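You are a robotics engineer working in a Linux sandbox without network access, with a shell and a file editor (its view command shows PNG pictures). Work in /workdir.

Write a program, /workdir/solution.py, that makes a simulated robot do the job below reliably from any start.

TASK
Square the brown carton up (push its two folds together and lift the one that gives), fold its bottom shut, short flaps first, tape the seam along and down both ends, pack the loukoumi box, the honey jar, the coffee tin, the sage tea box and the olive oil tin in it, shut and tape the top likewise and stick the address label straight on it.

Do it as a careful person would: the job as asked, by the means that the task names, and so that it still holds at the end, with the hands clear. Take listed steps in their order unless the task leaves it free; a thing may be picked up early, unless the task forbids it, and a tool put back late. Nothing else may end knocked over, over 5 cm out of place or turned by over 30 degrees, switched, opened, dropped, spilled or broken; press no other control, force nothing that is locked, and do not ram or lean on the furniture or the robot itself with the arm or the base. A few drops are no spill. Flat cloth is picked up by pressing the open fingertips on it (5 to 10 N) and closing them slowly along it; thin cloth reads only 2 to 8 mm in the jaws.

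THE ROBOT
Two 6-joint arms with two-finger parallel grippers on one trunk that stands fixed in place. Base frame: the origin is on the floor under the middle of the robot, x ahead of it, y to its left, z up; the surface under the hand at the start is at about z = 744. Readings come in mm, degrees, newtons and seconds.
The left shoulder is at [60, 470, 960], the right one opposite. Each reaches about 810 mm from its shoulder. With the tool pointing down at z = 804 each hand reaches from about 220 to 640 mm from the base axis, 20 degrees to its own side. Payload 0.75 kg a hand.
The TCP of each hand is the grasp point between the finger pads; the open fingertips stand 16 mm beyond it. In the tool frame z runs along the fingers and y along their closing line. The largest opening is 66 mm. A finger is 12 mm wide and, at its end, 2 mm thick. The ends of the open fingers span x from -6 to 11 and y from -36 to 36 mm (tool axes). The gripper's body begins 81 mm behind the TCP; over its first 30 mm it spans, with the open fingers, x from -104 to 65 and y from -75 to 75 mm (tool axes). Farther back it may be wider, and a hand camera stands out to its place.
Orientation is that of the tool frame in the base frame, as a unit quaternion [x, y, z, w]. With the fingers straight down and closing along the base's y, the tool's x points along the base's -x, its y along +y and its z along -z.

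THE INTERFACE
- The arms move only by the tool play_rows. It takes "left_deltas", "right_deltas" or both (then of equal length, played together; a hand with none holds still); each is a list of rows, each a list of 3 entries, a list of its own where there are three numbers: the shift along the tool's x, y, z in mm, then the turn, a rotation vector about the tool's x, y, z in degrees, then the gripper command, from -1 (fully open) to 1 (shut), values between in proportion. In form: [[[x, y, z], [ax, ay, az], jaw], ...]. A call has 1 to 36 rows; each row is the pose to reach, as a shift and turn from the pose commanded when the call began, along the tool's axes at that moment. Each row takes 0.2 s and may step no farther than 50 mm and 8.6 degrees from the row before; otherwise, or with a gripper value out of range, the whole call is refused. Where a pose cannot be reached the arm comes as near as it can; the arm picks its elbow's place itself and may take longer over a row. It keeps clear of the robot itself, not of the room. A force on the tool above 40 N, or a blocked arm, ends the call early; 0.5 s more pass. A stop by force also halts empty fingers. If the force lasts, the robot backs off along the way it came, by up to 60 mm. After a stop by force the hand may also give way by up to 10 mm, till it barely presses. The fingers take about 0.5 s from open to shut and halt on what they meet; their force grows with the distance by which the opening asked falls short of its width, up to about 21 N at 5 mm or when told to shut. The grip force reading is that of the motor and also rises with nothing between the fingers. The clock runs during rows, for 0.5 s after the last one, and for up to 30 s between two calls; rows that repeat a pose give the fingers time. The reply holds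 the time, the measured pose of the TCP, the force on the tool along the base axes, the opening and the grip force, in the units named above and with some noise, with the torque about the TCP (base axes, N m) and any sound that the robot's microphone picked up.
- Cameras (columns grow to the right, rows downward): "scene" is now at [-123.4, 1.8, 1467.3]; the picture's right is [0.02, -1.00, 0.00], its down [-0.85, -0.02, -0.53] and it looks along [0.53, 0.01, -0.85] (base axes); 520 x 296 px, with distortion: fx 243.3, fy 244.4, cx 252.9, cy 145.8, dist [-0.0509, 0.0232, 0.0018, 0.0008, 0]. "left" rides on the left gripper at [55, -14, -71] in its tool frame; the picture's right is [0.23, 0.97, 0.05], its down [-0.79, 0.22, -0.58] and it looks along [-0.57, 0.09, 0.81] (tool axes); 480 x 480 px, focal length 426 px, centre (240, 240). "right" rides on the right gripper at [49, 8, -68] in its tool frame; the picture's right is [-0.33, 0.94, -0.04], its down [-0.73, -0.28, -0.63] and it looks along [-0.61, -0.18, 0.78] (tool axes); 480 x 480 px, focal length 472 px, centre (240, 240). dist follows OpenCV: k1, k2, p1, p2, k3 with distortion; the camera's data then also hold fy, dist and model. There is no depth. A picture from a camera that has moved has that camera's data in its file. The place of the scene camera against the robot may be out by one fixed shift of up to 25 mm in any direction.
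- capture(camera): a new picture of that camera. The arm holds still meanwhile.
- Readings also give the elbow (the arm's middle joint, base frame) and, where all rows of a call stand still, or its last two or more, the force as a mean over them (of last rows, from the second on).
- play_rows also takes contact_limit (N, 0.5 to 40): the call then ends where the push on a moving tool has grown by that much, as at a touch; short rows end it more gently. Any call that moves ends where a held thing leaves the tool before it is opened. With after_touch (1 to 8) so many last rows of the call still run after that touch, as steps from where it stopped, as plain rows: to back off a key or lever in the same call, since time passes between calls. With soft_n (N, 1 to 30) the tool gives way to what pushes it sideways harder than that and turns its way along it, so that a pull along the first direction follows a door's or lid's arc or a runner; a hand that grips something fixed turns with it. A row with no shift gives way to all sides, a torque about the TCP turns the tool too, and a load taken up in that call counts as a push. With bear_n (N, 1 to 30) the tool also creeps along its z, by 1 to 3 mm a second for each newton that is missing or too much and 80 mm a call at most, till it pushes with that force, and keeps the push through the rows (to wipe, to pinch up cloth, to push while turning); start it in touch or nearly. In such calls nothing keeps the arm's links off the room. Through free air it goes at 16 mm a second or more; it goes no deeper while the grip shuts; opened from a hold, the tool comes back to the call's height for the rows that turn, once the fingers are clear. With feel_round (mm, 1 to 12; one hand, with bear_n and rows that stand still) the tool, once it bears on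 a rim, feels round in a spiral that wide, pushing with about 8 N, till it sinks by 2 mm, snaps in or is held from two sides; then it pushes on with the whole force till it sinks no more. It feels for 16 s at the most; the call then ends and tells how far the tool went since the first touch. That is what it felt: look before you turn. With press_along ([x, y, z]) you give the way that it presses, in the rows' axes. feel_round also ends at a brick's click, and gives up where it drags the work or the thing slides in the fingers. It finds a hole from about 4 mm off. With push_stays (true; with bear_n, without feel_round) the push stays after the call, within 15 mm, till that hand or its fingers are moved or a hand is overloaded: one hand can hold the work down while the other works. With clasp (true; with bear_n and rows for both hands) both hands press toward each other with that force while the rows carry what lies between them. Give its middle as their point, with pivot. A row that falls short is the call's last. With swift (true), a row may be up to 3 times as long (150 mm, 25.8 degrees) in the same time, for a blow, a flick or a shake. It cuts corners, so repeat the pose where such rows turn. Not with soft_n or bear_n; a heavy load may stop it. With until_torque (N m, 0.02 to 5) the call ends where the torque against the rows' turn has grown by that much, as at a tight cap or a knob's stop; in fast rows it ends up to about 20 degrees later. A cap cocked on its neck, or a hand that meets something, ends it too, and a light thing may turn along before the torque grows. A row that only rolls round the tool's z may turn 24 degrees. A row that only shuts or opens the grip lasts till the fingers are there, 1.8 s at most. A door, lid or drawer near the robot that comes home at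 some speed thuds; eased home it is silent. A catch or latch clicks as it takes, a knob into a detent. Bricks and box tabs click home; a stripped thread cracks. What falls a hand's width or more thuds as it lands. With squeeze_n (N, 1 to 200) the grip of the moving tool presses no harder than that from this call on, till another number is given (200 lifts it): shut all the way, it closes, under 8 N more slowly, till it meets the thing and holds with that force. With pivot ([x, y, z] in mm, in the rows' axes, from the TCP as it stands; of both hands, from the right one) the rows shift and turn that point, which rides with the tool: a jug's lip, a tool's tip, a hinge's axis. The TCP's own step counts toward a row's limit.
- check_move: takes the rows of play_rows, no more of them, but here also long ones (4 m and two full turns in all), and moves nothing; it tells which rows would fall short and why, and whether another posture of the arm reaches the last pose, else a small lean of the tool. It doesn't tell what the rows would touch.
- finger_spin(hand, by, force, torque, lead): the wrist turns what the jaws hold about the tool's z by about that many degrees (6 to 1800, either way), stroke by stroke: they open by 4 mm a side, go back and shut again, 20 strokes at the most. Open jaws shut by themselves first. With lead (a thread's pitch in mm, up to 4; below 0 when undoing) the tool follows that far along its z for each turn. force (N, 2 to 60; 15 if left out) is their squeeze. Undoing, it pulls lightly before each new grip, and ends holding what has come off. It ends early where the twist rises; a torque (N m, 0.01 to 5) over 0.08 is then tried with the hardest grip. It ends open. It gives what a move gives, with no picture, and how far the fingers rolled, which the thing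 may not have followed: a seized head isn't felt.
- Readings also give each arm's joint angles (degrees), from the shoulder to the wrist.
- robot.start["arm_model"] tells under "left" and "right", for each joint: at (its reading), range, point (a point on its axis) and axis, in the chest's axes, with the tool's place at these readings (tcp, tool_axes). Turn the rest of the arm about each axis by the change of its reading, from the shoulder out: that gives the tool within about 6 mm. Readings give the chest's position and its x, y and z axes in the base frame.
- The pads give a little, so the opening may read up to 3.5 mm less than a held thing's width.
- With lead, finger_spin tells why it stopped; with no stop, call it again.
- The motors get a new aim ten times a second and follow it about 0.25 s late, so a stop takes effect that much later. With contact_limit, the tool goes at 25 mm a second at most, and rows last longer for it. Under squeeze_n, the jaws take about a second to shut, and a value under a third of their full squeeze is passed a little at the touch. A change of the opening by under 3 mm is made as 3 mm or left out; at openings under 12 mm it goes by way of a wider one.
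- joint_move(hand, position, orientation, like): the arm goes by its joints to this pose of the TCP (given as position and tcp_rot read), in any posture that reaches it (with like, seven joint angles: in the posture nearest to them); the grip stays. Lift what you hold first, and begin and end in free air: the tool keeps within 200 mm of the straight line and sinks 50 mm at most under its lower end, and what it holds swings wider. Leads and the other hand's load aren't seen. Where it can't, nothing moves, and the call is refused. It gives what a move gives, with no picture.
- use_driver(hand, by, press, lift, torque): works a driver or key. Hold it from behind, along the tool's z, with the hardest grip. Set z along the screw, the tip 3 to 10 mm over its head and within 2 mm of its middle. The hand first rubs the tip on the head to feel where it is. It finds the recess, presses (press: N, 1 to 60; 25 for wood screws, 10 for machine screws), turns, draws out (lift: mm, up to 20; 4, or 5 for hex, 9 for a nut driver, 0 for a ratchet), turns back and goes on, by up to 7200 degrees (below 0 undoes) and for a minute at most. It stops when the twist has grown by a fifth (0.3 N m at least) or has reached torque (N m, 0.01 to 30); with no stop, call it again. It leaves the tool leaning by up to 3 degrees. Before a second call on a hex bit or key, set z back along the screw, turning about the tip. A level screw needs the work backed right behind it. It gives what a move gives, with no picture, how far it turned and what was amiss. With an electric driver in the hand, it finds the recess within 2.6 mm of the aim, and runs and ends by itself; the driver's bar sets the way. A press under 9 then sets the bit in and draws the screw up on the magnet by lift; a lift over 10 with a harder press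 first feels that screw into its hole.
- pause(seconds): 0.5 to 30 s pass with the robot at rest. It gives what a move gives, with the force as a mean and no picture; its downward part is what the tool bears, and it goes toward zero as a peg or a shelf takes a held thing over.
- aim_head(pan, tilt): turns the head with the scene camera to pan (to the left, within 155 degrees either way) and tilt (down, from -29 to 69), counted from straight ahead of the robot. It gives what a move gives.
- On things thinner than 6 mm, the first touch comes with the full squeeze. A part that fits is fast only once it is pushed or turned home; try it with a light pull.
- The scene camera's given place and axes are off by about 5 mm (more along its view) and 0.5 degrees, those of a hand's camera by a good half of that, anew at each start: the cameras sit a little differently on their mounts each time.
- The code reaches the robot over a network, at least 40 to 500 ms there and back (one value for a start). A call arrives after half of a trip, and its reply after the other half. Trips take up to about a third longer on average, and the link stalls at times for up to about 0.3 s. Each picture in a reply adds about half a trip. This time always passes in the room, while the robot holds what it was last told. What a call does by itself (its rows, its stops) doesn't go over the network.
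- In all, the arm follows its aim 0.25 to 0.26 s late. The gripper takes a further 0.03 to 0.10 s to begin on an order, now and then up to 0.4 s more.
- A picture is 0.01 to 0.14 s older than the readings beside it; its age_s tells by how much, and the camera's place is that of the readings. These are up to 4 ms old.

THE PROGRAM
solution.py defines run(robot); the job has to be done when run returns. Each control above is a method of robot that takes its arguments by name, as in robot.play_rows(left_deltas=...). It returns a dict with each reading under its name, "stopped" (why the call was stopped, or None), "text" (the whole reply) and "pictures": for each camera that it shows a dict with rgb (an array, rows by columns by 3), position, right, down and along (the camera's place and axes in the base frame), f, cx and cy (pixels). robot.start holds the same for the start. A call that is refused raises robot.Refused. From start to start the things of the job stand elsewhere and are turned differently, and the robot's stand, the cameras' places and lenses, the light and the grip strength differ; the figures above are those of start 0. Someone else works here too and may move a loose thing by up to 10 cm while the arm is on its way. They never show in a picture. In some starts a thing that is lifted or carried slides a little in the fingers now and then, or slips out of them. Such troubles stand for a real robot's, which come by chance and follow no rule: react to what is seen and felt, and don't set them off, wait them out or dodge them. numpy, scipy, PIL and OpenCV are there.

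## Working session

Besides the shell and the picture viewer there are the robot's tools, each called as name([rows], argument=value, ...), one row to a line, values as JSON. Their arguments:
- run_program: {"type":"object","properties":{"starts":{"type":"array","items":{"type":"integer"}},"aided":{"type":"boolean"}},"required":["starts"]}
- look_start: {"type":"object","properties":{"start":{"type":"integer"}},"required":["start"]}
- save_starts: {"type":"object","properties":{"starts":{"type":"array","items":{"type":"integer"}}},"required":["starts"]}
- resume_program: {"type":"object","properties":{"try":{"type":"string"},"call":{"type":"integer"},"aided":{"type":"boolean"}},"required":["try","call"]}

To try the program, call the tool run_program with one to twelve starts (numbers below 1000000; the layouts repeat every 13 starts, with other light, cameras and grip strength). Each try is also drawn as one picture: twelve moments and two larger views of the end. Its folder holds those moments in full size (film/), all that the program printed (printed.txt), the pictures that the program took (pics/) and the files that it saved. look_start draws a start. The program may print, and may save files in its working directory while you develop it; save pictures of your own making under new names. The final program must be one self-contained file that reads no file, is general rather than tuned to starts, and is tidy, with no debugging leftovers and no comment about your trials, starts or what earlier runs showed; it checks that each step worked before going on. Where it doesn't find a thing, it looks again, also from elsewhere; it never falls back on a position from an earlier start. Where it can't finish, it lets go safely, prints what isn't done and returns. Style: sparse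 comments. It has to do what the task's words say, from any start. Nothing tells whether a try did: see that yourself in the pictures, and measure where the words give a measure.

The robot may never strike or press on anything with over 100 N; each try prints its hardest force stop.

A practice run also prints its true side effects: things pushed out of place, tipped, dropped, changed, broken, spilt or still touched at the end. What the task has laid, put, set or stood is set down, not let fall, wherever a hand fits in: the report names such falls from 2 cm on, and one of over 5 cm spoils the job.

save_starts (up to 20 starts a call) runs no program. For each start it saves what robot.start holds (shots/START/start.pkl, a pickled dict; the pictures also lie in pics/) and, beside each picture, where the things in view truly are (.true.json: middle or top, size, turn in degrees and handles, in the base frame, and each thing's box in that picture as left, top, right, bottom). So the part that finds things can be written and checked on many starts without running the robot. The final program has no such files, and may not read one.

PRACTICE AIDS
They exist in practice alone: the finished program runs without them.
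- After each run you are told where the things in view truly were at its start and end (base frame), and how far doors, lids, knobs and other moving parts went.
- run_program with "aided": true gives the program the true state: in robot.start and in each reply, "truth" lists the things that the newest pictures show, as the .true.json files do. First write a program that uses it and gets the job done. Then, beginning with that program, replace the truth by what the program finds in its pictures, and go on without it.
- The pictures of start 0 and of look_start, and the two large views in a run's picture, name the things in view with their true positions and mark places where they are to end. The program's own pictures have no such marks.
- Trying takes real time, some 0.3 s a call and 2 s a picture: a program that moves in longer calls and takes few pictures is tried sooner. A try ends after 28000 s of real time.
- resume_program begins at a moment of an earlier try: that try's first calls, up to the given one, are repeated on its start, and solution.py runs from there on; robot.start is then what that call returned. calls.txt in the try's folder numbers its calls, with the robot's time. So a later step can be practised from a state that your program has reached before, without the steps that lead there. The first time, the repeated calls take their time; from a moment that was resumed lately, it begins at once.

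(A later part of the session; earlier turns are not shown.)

run_program(starts=[213,214,215,216,217,218,219,220])

```text
start 213: the program ran to its end; ended at 1510 s after 622 calls; force stops 0; side effects: none; picture: runs/138_start213/film.png
truly, at the start (base frame, mm): brown carton middle [494.0, -184.0, 741.0], turned -95.0 degrees; loukoumi box middle [431.0, 92.0, 755.0], turned 173.0 degrees; brown carton inside top [450.0, -179.0, 823.0], turned -95.0 degrees; honey jar middle [307.0, 100.0, 772.0], turned -133.0 degrees; coffee tin middle [357.0, 285.0, 777.0], turned 4.0 degrees; sage tea box middle [567.0, 227.0, 773.0], turned -168.0 degrees; olive oil tin middle [439.0, 173.0, 777.0], turned -158.0 degrees; address label middle [575.0, 116.0, 815.0], turned -103.0 degrees; brown carton left bottom flap middle [411.0, -135.0, 748.0], turned to 0.0 degrees (shut 90.0, open 0.0); brown carton front bottom flap middle [403.0, -175.0, 741.0], turned to 0.0 degrees (shut 90.0, open 0.0); brown carton left wall middle [498.0, -144.0, 748.0], turned to 2.0 degrees (shut 90.0, open 0.0); brown carton back bottom flap middle [388.0, -334.0, 751.0], turned to 0.0 degrees (shut 90.0, open 0.0); brown carton back wall middle [479.0, -343.0, 751.0], turned to 178.0 degrees (shut 90.0, open 0.0); brown carton left top flap middle [585.0, -152.0, 748.0], turned to 0.0 degrees (shut 90.0, open 0.0); brown carton front top flap middle [585.0, -192.0, 741.0], turned to 0.0 degrees (shut 90.0, open 0.0); label feeder middle [600.0, 110.0, 777.0], turned -103.0 degrees
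truly, at the end (base frame, mm): address label middle [377.0, -195.0, 844.0], turned 175.0 degrees; brown carton right wall middle [406.0, -316.0, 792.0], turned to 89.3 degrees (shut 90.0, open 0.0); notched rail middle [394.0, 622.0, 773.0], turned -43.0 degrees; notched rail middle [419.0, 649.0, 773.0], turned -43.0 degrees; wind shield middle [443.0, 675.0, 787.0], turned -43.0 degrees; brown carton back top flap middle [376.0, -192.0, 842.0], turned to 90.2 degrees (shut 90.0, open 0.0); slotted rack middle [419.0, 649.0, 749.0], turned -43.0 degrees; brown carton front top flap middle [458.0, -198.0, 842.0], turned to 90.2 degrees (shut 90.0, open 0.0); red tape gun middle [534.0, -577.0, 768.0], turned 8.0 degrees; brown carton back wall middle [335.0, -189.0, 792.0], turned to 90.7 degrees (shut 90.0, open 0.0); battery middle [520.0, 773.0, 764.0], turned -107.0 degrees
truly, parts that move: brown carton left bottom flap turns from 90 (shut) to 0 (open) degrees: 0 at the start, 0 to 116.1 on the way, 89.7 at the end; brown carton front bottom flap turns from 90 (shut) to 0 (open) degrees: 0 at the start, -5.2 to 90.3 on the way, 90 at the end; brown carton left wall turns from 90 (shut) to 0 (open) degrees: 2 at the start, 2 to 99.8 on the way, 89.3 at the end; brown carton back bottom flap turns from 90 (shut) to 0 (open) degrees: 0 at the start, -12.5 to 90.3 on the way, 90 at the end; brown carton back wall turns from 90 (shut) to 0 (open) degrees: 178 at the start, 80.2 to 178 on the way, 90.7 at the end; brown carton left top flap turns from 90 (shut) to 0 (open) degrees: 0 at the start, 0 to 99.4 on the way, 89.9 at the end; brown carton front top flap turns from 90 (shut) to 0 (open) degrees: 0 at the start, -0.6 to 90.3 on the way, 90.2 at the end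; brown carton back top flap turns from 90 (shut) to 0 (open) degrees: 0 at the start, -9 to 90.3 on the way, 90.2 at the end

start 214: the program ran to its end; ended at 1493 s after 629 calls; force stops 0; side effects: none; picture: runs/138_start214/film.png
truly, at the start (base frame, mm): loukoumi box middle [293.0, 139.0, 747.0], turned 126.0 degrees; brown carton inside top [270.0, -165.0, 815.0], turned -110.0 degrees; honey jar middle [382.0, 77.0, 762.0], turned 154.0 degrees; coffee tin middle [436.0, 216.0, 765.0], turned 58.0 degrees; sage tea box middle [415.0, 337.0, 764.0], turned 27.0 degrees; olive oil tin middle [314.0, 350.0, 765.0], turned -105.0 degrees; address label middle [579.0, 48.0, 806.0], turned -64.0 degrees; brown carton left wall middle [326.0, -142.0, 740.0], turned to 2.0 degrees (shut 90.0, open 0.0); brown carton left bottom flap middle [244.0, -113.0, 740.0], turned to 0.0 degrees (shut 90.0, open 0.0); brown carton left top flap middle [408.0, -172.0, 740.0], turned to 0.0 degrees (shut 90.0, open 0.0); brown carton front bottom flap middle [226.0, -149.0, 733.0], turned to 0.0 degrees (shut 90.0, open 0.0); brown carton front top flap middle [398.0, -211.0, 733.0], turned to 0.0 degrees (shut 90.0, open 0.0); brown carton back wall middle [258.0, -330.0, 742.0], turned to 178.0 degrees (shut 90.0, open 0.0); label feeder middle [602.0, 59.0, 769.0], turned -64.0 degrees; brown carton back bottom flap middle [172.0, -299.0, 742.0], turned to 0.0 degrees (shut 90.0, open 0.0); brown carton back top flap middle [344.0, -361.0, 742.0], turned to 0.0 degrees (shut 90.0, open 0.0)
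truly, at the end (base frame, mm): address label middle [321.0, -176.0, 836.0], turned 177.0 degrees; red tape gun middle [404.0, -586.0, 760.0], turned 6.0 degrees; brown carton right wall middle [351.0, -295.0, 784.0], turned to 88.2 degrees (shut 90.0, open 0.0); brown carton back top flap middle [317.0, -174.0, 834.0], turned to 90.2 degrees (shut 90.0, open 0.0); brown carton front top flap middle [399.0, -174.0, 834.0], turned to 90.2 degrees (shut 90.0, open 0.0); notched rail middle [497.0, 717.0, 764.0], turned -10.0 degrees; brown carton back wall middle [276.0, -171.0, 784.0], turned to 91.8 degrees (shut 90.0, open 0.0); notched rail middle [519.0, 749.0, 764.0], turned -10.0 degrees; slotted rack middle [519.0, 749.0, 741.0], turned -10.0 degrees; brown carton left top flap middle [364.0, -93.0, 830.0], turned to 89.9 degrees (shut 90.0, open 0.0); wind shield middle [525.0, 783.0, 777.0], turned -10.0 degrees
truly, parts that move: brown carton left wall turns from 90 (shut) to 0 (open) degrees: 2 at the start, 2 to 100.3 on the way, 88.2 at the end; brown carton left bottom flap turns from 90 (shut) to 0 (open) degrees: 0 at the start, 0 to 118.4 on the way, 89.7 at the end; brown carton left top flap turns from 90 (shut) to 0 (open) degrees: 0 at the start, 0 to 99.1 on the way, 89.9 at the end; brown carton front bottom flap turns from 90 (shut) to 0 (open) degrees: 0 at the start, -4.1 to 90.3 on the way, 90 at the end; brown carton front top flap turns from 90 (shut) to 0 (open) degrees: 0 at the start, -2.5 to 90.3 on the way, 90.2 at the end; brown carton back wall turns from 90 (shut) to 0 (open) degrees: 178 at the start, 79.7 to 178 on the way, 91.8 at the end; brown carton back bottom flap turns from 90 (shut) to 0 (open) degrees: 0 at the start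, -11.1 to 90.3 on the way, 90 at the end; brown carton back top flap turns from 90 (shut) to 0 (open) degrees: 0 at the start, -6.5 to 90.3 on the way, 90.2 at the end

start 215: the program ran to its end; ended at 1415 s after 619 calls; force stops 0; side effects: none; picture: runs/138_start215/film.png
truly, at the start (base frame, mm): loukoumi box middle [457.0, -18.0, 758.0], turned -104.0 degrees; brown carton inside top [324.0, -199.0, 824.0], turned -94.0 degrees; honey jar middle [342.0, 134.0, 773.0], turned -47.0 degrees; coffee tin middle [450.0, 245.0, 779.0], turned -13.0 degrees; sage tea box middle [356.0, 223.0, 776.0], turned 66.0 degrees; olive oil tin middle [518.0, 182.0, 779.0], turned -124.0 degrees; address label middle [563.0, 23.0, 816.0], turned -103.0 degrees; brown carton left wall middle [371.0, -162.0, 749.0], turned to 2.0 degrees (shut 90.0, open 0.0); brown carton left top flap middle [459.0, -169.0, 749.0], turned to 0.0 degrees (shut 90.0, open 0.0); brown carton left bottom flap middle [284.0, -156.0, 749.0], turned to 0.0 degrees (shut 90.0, open 0.0); brown carton front top flap middle [459.0, -209.0, 742.0], turned to 0.0 degrees (shut 90.0, open 0.0); brown carton front bottom flap middle [277.0, -196.0, 742.0], turned to 0.0 degrees (shut 90.0, open 0.0); brown carton back wall middle [356.0, -362.0, 752.0], turned to 178.0 degrees (shut 90.0, open 0.0); brown carton back top flap middle [447.0, -369.0, 752.0], turned to 0.0 degrees (shut 90.0, open 0.0); brown carton back bottom flap middle [265.0, -355.0, 752.0], turned to 0.0 degrees (shut 90.0, open 0.0); label feeder middle [588.0, 18.0, 778.0], turned -103.0 degrees
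truly, at the end (base frame, mm): address label middle [348.0, -174.0, 845.0], turned 175.0 degrees; red tape gun middle [347.0, -620.0, 769.0], turned 28.0 degrees; brown carton back top flap middle [346.0, -173.0, 843.0], turned to 90.2 degrees (shut 90.0, open 0.0); brown carton front top flap middle [428.0, -179.0, 843.0], turned to 90.2 degrees (shut 90.0, open 0.0); notched rail middle [585.0, 620.0, 771.0], turned -13.0 degrees; brown carton back wall middle [305.0, -169.0, 793.0], turned to 90.6 degrees (shut 90.0, open 0.0); notched rail middle [592.0, 652.0, 771.0], turned -13.0 degrees; wind shield middle [599.0, 685.0, 784.0], turned -13.0 degrees; slotted rack middle [592.0, 652.0, 750.0], turned -13.0 degrees; brown carton left top flap middle [395.0, -95.0, 840.0], turned to 89.9 degrees (shut 90.0, open 0.0)
truly, parts that move: brown carton left wall turns from 90 (shut) to 0 (open) degrees: 2 at the start, 2 to 98.2 on the way, 89.4 at the end; brown carton left top flap turns from 90 (shut) to 0 (open) degrees: 0 at the start, 0 to 98.9 on the way, 89.9 at the end; brown carton left bottom flap turns from 90 (shut) to 0 (open) degrees: 0 at the start, -1.3 to 117.8 on the way, 89.7 at the end; brown carton front top flap turns from 90 (shut) to 0 (open) degrees: 0 at the start, -0.5 to 90.3 on the way, 90.2 at the end; brown carton front bottom flap turns from 90 (shut) to 0 (open) degrees: 0 at the start, -12 to 90.3 on the way, 90 at the end; brown carton back wall turns from 90 (shut) to 0 (open) degrees: 178 at the start, 81.8 to 178 on the way, 90.6 at the end; brown carton back top flap turns from 90 (shut) to 0 (open) degrees: 0 at the start, -5.6 to 90.3 on the way, 90.2 at the end; brown carton back bottom flap turns from 90 (shut) to 0 (open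) degrees: 0 at the start, -10.1 to 90.3 on the way, 90 at the end

start 216: the program ran to its end; ended at 1489 s after 628 calls; force stops 0; side effects: none; picture: runs/138_start216/film.png
truly, at the start (base frame, mm): brown carton middle [445.0, -183.0, 733.0], turned -87.0 degrees; loukoumi box middle [338.0, 90.0, 748.0], turned -1.0 degrees; brown carton inside top [401.0, -185.0, 814.0], turned -87.0 degrees; honey jar middle [553.0, 243.0, 764.0], turned 12.0 degrees; coffee tin middle [425.0, 229.0, 766.0], turned 162.0 degrees; sage tea box middle [333.0, 235.0, 766.0], turned -49.0 degrees; olive oil tin middle [420.0, 41.0, 766.0], turned 59.0 degrees; address label middle [539.0, 100.0, 806.0], turned -82.0 degrees; brown carton left bottom flap middle [356.0, -147.0, 739.0], turned to 0.0 degrees (shut 90.0, open 0.0); brown carton front bottom flap middle [354.0, -187.0, 733.0], turned to 0.0 degrees (shut 90.0, open 0.0); brown carton left wall middle [444.0, -143.0, 739.0], turned to 2.0 degrees (shut 90.0, open 0.0); brown carton left top flap middle [531.0, -139.0, 739.0], turned to 0.0 degrees (shut 90.0, open 0.0); brown carton back bottom flap middle [362.0, -347.0, 742.0], turned to 0.0 degrees (shut 90.0, open 0.0); brown carton front top flap middle [537.0, -179.0, 733.0], turned to 0.0 degrees (shut 90.0, open 0.0); brown carton back wall middle [453.0, -343.0, 742.0], turned to 178.0 degrees (shut 90.0, open 0.0); brown carton back top flap middle [544.0, -338.0, 742.0], turned to 0.0 degrees (shut 90.0, open 0.0)
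truly, at the end (base frame, mm): brown carton middle [471.0, -176.0, 783.0], turned -93.0 degrees; address label middle [352.0, -172.0, 836.0], turned 177.0 degrees; brown carton right top flap middle [384.0, -253.0, 830.0], turned to 89.9 degrees (shut 90.0, open 0.0); brown carton right wall middle [382.0, -293.0, 783.0], turned to 89.6 degrees (shut 90.0, open 0.0); red tape gun middle [353.0, -635.0, 760.0], turned 8.0 degrees; brown carton back top flap middle [348.0, -170.0, 834.0], turned to 90.2 degrees (shut 90.0, open 0.0); brown carton front top flap middle [430.0, -174.0, 834.0], turned to 90.2 degrees (shut 90.0, open 0.0); notched rail middle [533.0, 657.0, 764.0], turned -5.0 degrees; notched rail middle [536.0, 693.0, 764.0], turned -5.0 degrees; brown carton back wall middle [307.0, -167.0, 783.0], turned to 90.4 degrees (shut 90.0, open 0.0); wind shield middle [540.0, 729.0, 778.0], turned -5.0 degrees; slotted rack middle [536.0, 693.0, 741.0], turned -5.0 degrees; brown carton left top flap middle [394.0, -91.0, 830.0], turned to 89.9 degrees (shut 90.0, open 0.0)
truly, parts that move: brown carton left bottom flap turns from 90 (shut) to 0 (open) degrees: 0 at the start, 0 to 113.2 on the way, 89.7 at the end; brown carton front bottom flap turns from 90 (shut) to 0 (open) degrees: 0 at the start, -5.1 to 90.3 on the way, 90 at the end; brown carton left wall turns from 90 (shut) to 0 (open) degrees: 2 at the start, 2 to 96.6 on the way, 89.6 at the end; brown carton left top flap turns from 90 (shut) to 0 (open) degrees: 0 at the start, 0 to 99.4 on the way, 89.9 at the end; brown carton back bottom flap turns from 90 (shut) to 0 (open) degrees: 0 at the start, -13.1 to 90.3 on the way, 90 at the end; brown carton front top flap turns from 90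 (shut) to 0 (open) degrees: 0 at the start, -1.1 to 90.3 on the way, 90.2 at the end; brown carton back wall turns from 90 (shut) to 0 (open) degrees: 178 at the start, 83.4 to 178 on the way, 90.4 at the end; brown carton back top flap turns from 90 (shut) to 0 (open) degrees: 0 at the start, -8.6 to 90.3 on the way, 90.2 at the end

start 217: the program ran to its end; ended at 1506 s after 651 calls; force stops 0; side effects: none; picture: runs/138_start217/film.png
truly, at the start (base frame, mm): loukoumi box middle [318.0, 124.0, 748.0], turned -92.0 degrees; brown carton inside top [375.0, -139.0, 814.0], turned -124.0 degrees; honey jar middle [311.0, 305.0, 764.0], turned -83.0 degrees; coffee tin middle [536.0, 244.0, 764.0], turned 155.0 degrees; sage tea box middle [414.0, 277.0, 767.0], turned 136.0 degrees; olive oil tin middle [404.0, 88.0, 764.0], turned -55.0 degrees; address label middle [573.0, 97.0, 805.0], turned -100.0 degrees; brown carton left bottom flap middle [362.0, -81.0, 739.0], turned to 0.0 degrees (shut 90.0, open 0.0); brown carton front bottom flap middle [336.0, -113.0, 732.0], turned to 0.0 degrees (shut 90.0, open 0.0); brown carton left wall middle [435.0, -130.0, 739.0], turned to 2.0 degrees (shut 90.0, open 0.0); brown carton back bottom flap middle [248.0, -246.0, 742.0], turned to 0.0 degrees (shut 90.0, open 0.0); label feeder middle [599.0, 92.0, 768.0], turned -100.0 degrees; brown carton back wall middle [324.0, -296.0, 742.0], turned to 178.0 degrees (shut 90.0, open 0.0); brown carton left top flap middle [508.0, -178.0, 739.0], turned to 0.0 degrees (shut 90.0, open 0.0); brown carton front top flap middle [489.0, -214.0, 732.0], turned to 0.0 degrees (shut 90.0, open 0.0); brown carton back top flap middle [400.0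, -347.0, 742.0], turned to 0.0 degrees (shut 90.0, open 0.0)
truly, at the end (base frame, mm): address label middle [352.0, -171.0, 835.0], turned 177.0 degrees; red tape gun middle [432.0, -581.0, 759.0], turned 54.0 degrees; brown carton right wall middle [380.0, -295.0, 783.0], turned to 89.5 degrees (shut 90.0, open 0.0); brown carton back top flap middle [347.0, -171.0, 833.0], turned to 90.2 degrees (shut 90.0, open 0.0); brown carton front top flap middle [429.0, -175.0, 833.0], turned to 90.2 degrees (shut 90.0, open 0.0); brown carton back wall middle [306.0, -169.0, 783.0], turned to 90.5 degrees (shut 90.0, open 0.0); notched rail middle [487.0, 734.0, 762.0], turned -6.0 degrees; notched rail middle [491.0, 769.0, 762.0], turned -6.0 degrees; brown carton left top flap middle [393.0, -92.0, 829.0], turned to 89.9 degrees (shut 90.0, open 0.0)
truly, parts that move: brown carton left bottom flap turns from 90 (shut) to 0 (open) degrees: 0 at the start, 0 to 117 on the way, 89.9 at the end; brown carton front bottom flap turns from 90 (shut) to 0 (open) degrees: 0 at the start, -5.3 to 90.3 on the way, 90 at the end; brown carton left wall turns from 90 (shut) to 0 (open) degrees: 2 at the start, 2 to 98.8 on the way, 89.5 at the end; brown carton back bottom flap turns from 90 (shut) to 0 (open) degrees: 0 at the start, -12.9 to 90.3 on the way, 90 at the end; brown carton back wall turns from 90 (shut) to 0 (open) degrees: 178 at the start, 81.2 to 178 on the way, 90.5 at the end; brown carton left top flap turns from 90 (shut) to 0 (open) degrees: 0 at the start, 0 to 98.5 on the way, 89.9 at the end; brown carton front top flap turns from 90 (shut) to 0 (open) degrees: 0 at the start, -2.9 to 90.3 on the way, 90.2 at the end; brown carton back top flap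 turns from 90 (shut) to 0 (open) degrees: 0 at the start, -9 to 90.3 on the way, 90.2 at the end
Once more, as a move ended early (stopped in row 19 (left hand): the held thing left the tool).

start 218: the program ran to its end; ended at 1636 s after 643 calls; force stops 0; side effects: none; picture: runs/138_start218/film.png
truly, at the start (base frame, mm): brown carton middle [498.0, -147.0, 745.0], turned -95.0 degrees; loukoumi box middle [347.0, 160.0, 761.0], turned 122.0 degrees; brown carton inside top [454.0, -144.0, 827.0], turned -95.0 degrees; honey jar middle [489.0, 50.0, 773.0], turned -56.0 degrees; coffee tin middle [473.0, 127.0, 780.0], turned 110.0 degrees; sage tea box middle [418.0, 274.0, 780.0], turned 180.0 degrees; olive oil tin middle [611.0, 225.0, 780.0], turned -10.0 degrees; address label middle [663.0, 129.0, 818.0], turned -106.0 degrees; notched rail middle [383.0, 711.0, 777.0], turned -26.0 degrees; wind shield middle [416.0, 777.0, 791.0], turned -26.0 degrees; notched rail middle [400.0, 744.0, 777.0], turned -26.0 degrees; slotted rack middle [400.0, 744.0, 753.0], turned -26.0 degrees; brown carton left bottom flap middle [415.0, -100.0, 752.0], turned to 0.0 degrees (shut 90.0, open 0.0); brown carton front bottom flap middle [407.0, -139.0, 745.0], turned to 0.0 degrees (shut 90.0, open 0.0); brown carton left wall middle [502.0, -107.0, 752.0], turned to 2.0 degrees (shut 90.0, open 0.0); brown carton back bottom flap middle [393.0, -299.0, 754.0], turned to 0.0 degrees (shut 90.0, open 0.0)
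truly, at the end (base frame, mm): address label middle [434.0, -171.0, 848.0], turned 177.0 degrees; notched rail middle [383.0, 711.0, 777.0], turned -26.0 degrees; brown carton back top flap middle [428.0, -176.0, 846.0], turned to 90.2 degrees (shut 90.0, open 0.0); notched rail middle [400.0, 744.0, 777.0], turned -26.0 degrees; red tape gun middle [578.0, -519.0, 772.0], turned -10.0 degrees; brown carton back wall middle [387.0, -173.0, 795.0], turned to 92.4 degrees (shut 90.0, open 0.0); slotted rack middle [400.0, 744.0, 753.0], turned -26.0 degrees; wind shield middle [416.0, 777.0, 791.0], turned -26.0 degrees; brown carton front top flap middle [510.0, -174.0, 846.0], turned to 90.2 degrees (shut 90.0, open 0.0)
truly, parts that move: brown carton left bottom flap turns from 90 (shut) to 0 (open) degrees: 0 at the start, 0 to 120.1 on the way, 89.7 at the end; brown carton front bottom flap turns from 90 (shut) to 0 (open) degrees: 0 at the start, -3.9 to 90.3 on the way, 90 at the end; brown carton left wall turns from 90 (shut) to 0 (open) degrees: 2 at the start, 2 to 98.9 on the way, 87.6 at the end; brown carton back bottom flap turns from 90 (shut) to 0 (open) degrees: 0 at the start, -6.5 to 90.4 on the way, 90 at the end; brown carton back wall turns from 90 (shut) to 0 (open) degrees: 178 at the start, 81.1 to 178 on the way, 92.4 at the end; brown carton back top flap turns from 90 (shut) to 0 (open) degrees: 0 at the start, -11.6 to 90.3 on the way, 90.2 at the end; brown carton left top flap turns from 90 (shut) to 0 (open) degrees: 0 at the start, 0 to 99.5 on the way, 89.9 at the end; brown carton front top flap turns from 90 (shut) to 0 (open) degrees: 0 at the start, -1.5 to 90.3 on the way, 90.2 at the end

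start 219: the program ran to its end; ended at 1549 s after 674 calls; force stops 0; side effects: none; picture: runs/138_start219/film.png
truly, at the start (base frame, mm): brown carton middle [495.0, -64.0, 741.0], turned -96.0 degrees; loukoumi box middle [436.0, 376.0, 756.0], turned 146.0 degrees; brown carton inside top [451.0, -60.0, 823.0], turned -96.0 degrees; honey jar middle [338.0, 278.0, 772.0], turned 80.0 degrees; coffee tin middle [572.0, 84.0, 777.0], turned -65.0 degrees; sage tea box middle [361.0, 137.0, 774.0], turned -27.0 degrees; olive oil tin middle [457.0, 148.0, 777.0], turned -100.0 degrees; address label middle [563.0, 202.0, 815.0], turned -79.0 degrees; brown carton back bottom flap middle [387.0, -214.0, 751.0], turned to 0.0 degrees (shut 90.0, open 0.0); brown carton front bottom flap middle [404.0, -55.0, 741.0], turned to 0.0 degrees (shut 90.0, open 0.0); brown carton left bottom flap middle [412.0, -15.0, 748.0], turned to 0.0 degrees (shut 90.0, open 0.0); brown carton back wall middle [478.0, -223.0, 751.0], turned to 178.0 degrees (shut 90.0, open 0.0); brown carton left wall middle [499.0, -25.0, 748.0], turned to 2.0 degrees (shut 90.0, open 0.0); brown carton back top flap middle [569.0, -233.0, 751.0], turned to 0.0 degrees (shut 90.0, open 0.0); brown carton front top flap middle [586.0, -74.0, 741.0], turned to 0.0 degrees (shut 90.0, open 0.0); brown carton left top flap middle [586.0, -34.0, 748.0], turned to 0.0 degrees (shut 90.0, open 0.0)
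truly, at the end (base frame, mm): address label middle [435.0, -94.0, 844.0], turned 176.0 degrees; notched rail middle [308.0, 753.0, 775.0], turned 64.0 degrees; notched rail middle [273.0, 770.0, 775.0], turned 64.0 degrees; wind shield middle [238.0, 787.0, 790.0], turned 64.0 degrees; red tape gun middle [624.0, -468.0, 768.0], turned -10.0 degrees; slotted rack middle [273.0, 770.0, 750.0], turned 64.0 degrees; brown carton back top flap middle [431.0, -96.0, 842.0], turned to 90.2 degrees (shut 90.0, open 0.0)
truly, parts that move: brown carton back bottom flap turns from 90 (shut) to 0 (open) degrees: 0 at the start, -10.9 to 90.3 on the way, 90 at the end; brown carton front bottom flap turns from 90 (shut) to 0 (open) degrees: 0 at the start, -5.8 to 90.3 on the way, 90.2 at the end; brown carton left bottom flap turns from 90 (shut) to 0 (open) degrees: 0 at the start, 0 to 113.8 on the way, 89.7 at the end; brown carton back wall turns from 90 (shut) to 0 (open) degrees: 178 at the start, 79.8 to 178 on the way, 92.4 at the end; brown carton left wall turns from 90 (shut) to 0 (open) degrees: 2 at the start, 2 to 100.2 on the way, 87.6 at the end; brown carton back top flap turns from 90 (shut) to 0 (open) degrees: 0 at the start, -2 to 90.3 on the way, 90.2 at the end; brown carton front top flap turns from 90 (shut) to 0 (open) degrees: 0 at the start, -1.7 to 90.3 on the way, 90.2 at the end; brown carton left top flap turns from 90 (shut) to 0 (open) degrees: 0 at the start, -1.2 to 99 on the way, 89.9 at the end
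Once more, as the loukoumi box has moved.

start 220: the program ran to its end; ended at 1178 s after 492 calls; force stops 0; side effects: none; picture: runs/138_start220/film.png
truly, at the start (base frame, mm): loukoumi box middle [324.0, 170.0, 754.0], turned -137.0 degrees; brown carton inside top [405.0, -74.0, 820.0], turned -79.0 degrees; honey jar middle [502.0, 300.0, 768.0], turned -70.0 degrees; coffee tin middle [301.0, 334.0, 771.0], turned -174.0 degrees; sage tea box middle [430.0, 264.0, 772.0], turned -172.0 degrees; olive oil tin middle [426.0, 141.0, 771.0], turned 178.0 degrees; address label middle [566.0, 154.0, 812.0], turned -87.0 degrees; brown carton left bottom flap middle [355.0, -43.0, 745.0], turned to 0.0 degrees (shut 90.0, open 0.0); brown carton front bottom flap middle [359.0, -83.0, 738.0], turned to 0.0 degrees (shut 90.0, open 0.0); brown carton left wall middle [441.0, -26.0, 745.0], turned to 2.0 degrees (shut 90.0, open 0.0); brown carton back bottom flap middle [391.0, -240.0, 748.0], turned to 0.0 degrees (shut 90.0, open 0.0); brown carton left top flap middle [527.0, -9.0, 745.0], turned to 0.0 degrees (shut 90.0, open 0.0); brown carton back wall middle [480.0, -222.0, 748.0], turned to 178.0 degrees (shut 90.0, open 0.0); brown carton front top flap middle [538.0, -47.0, 738.0], turned to 0.0 degrees (shut 90.0, open 0.0); brown carton back top flap middle [570.0, -204.0, 748.0], turned to 0.0 degrees (shut 90.0, open 0.0); label feeder middle [592.0, 155.0, 774.0], turned -87.0 degrees
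truly, at the end (base frame, mm): brown carton middle [390.0, -227.0, 789.0], turned 94.0 degrees; loukoumi box middle [496.0, -292.0, 761.0], turned 167.0 degrees; coffee tin middle [358.0, 28.0, 771.0], turned 169.0 degrees; sage tea box middle [430.0, 264.0, 772.0], turned -172.0 degrees; olive oil tin middle [426.0, 141.0, 771.0], turned 178.0 degrees; address label middle [566.0, 154.0, 812.0], turned -87.0 degrees; brown carton left top flap middle [480.0, -341.0, 876.0], turned to -1.2 degrees (shut 90.0, open 0.0); brown carton front top flap middle [390.0, -227.0, 880.0], turned to -0.3 degrees (shut 90.0, open 0.0); brown carton left wall middle [480.0, -340.0, 789.0], turned to 87.6 degrees (shut 90.0, open 0.0); notched rail middle [351.0, 726.0, 768.0], turned 10.0 degrees; red tape gun middle [577.0, -542.0, 765.0], turned 52.0 degrees; brown carton back top flap middle [552.0, -209.0, 880.0], turned to 1.1 degrees (shut 90.0, open 0.0); notched rail middle [371.0, 776.0, 768.0], turned 10.0 degrees; wind shield middle [340.0, 793.0, 781.0], turned 10.0 degrees; slotted rack middle [346.0, 760.0, 746.0], turned 10.0 degrees; brown carton back wall middle [553.0, -209.0, 789.0], turned to 92.4 degrees (shut 90.0, open 0.0)
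truly, parts that move: brown carton left bottom flap turns from 90 (shut) to 0 (open) degrees: 0 at the start, 0 to 113.6 on the way, 89.9 at the end; brown carton front bottom flap turns from 90 (shut) to 0 (open) degrees: 0 at the start, -3.8 to 90.3 on the way, 90.2 at the end; brown carton left wall turns from 90 (shut) to 0 (open) degrees: 2 at the start, 2 to 99.7 on the way, 87.6 at the end; brown carton back bottom flap turns from 90 (shut) to 0 (open) degrees: 0 at the start, -2.8 to 90.3 on the way, 90.2 at the end; brown carton left top flap turns from 90 (shut) to 0 (open) degrees: 0 at the start, -1.2 to 3 on the way, -1.2 at the end; brown carton back wall turns from 90 (shut) to 0 (open) degrees: 178 at the start, 80.3 to 178 on the way, 92.4 at the end; brown carton front top flap turns from 90 (shut) to 0 (open) degrees: 0 at the start, -0.3 to 6.3 on the way, -0.3 at the end; brown carton back top flap turns from 90 (shut) to 0 (open) degrees: 0 at the start, -2 to 3.4 on the way, 1.1 at the end
Once more, as the coffee tin has moved.
Once more, as the coffee tin has moved.
Once more, as the coffee tin has moved.
Once more, as the coffee tin has moved.
Once more, as the coffee tin has moved.
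Stopped, as the coffee tin has moved. Not done: packing, shutting and taping its top, taping the top's other end, sticking the label on straight.
```

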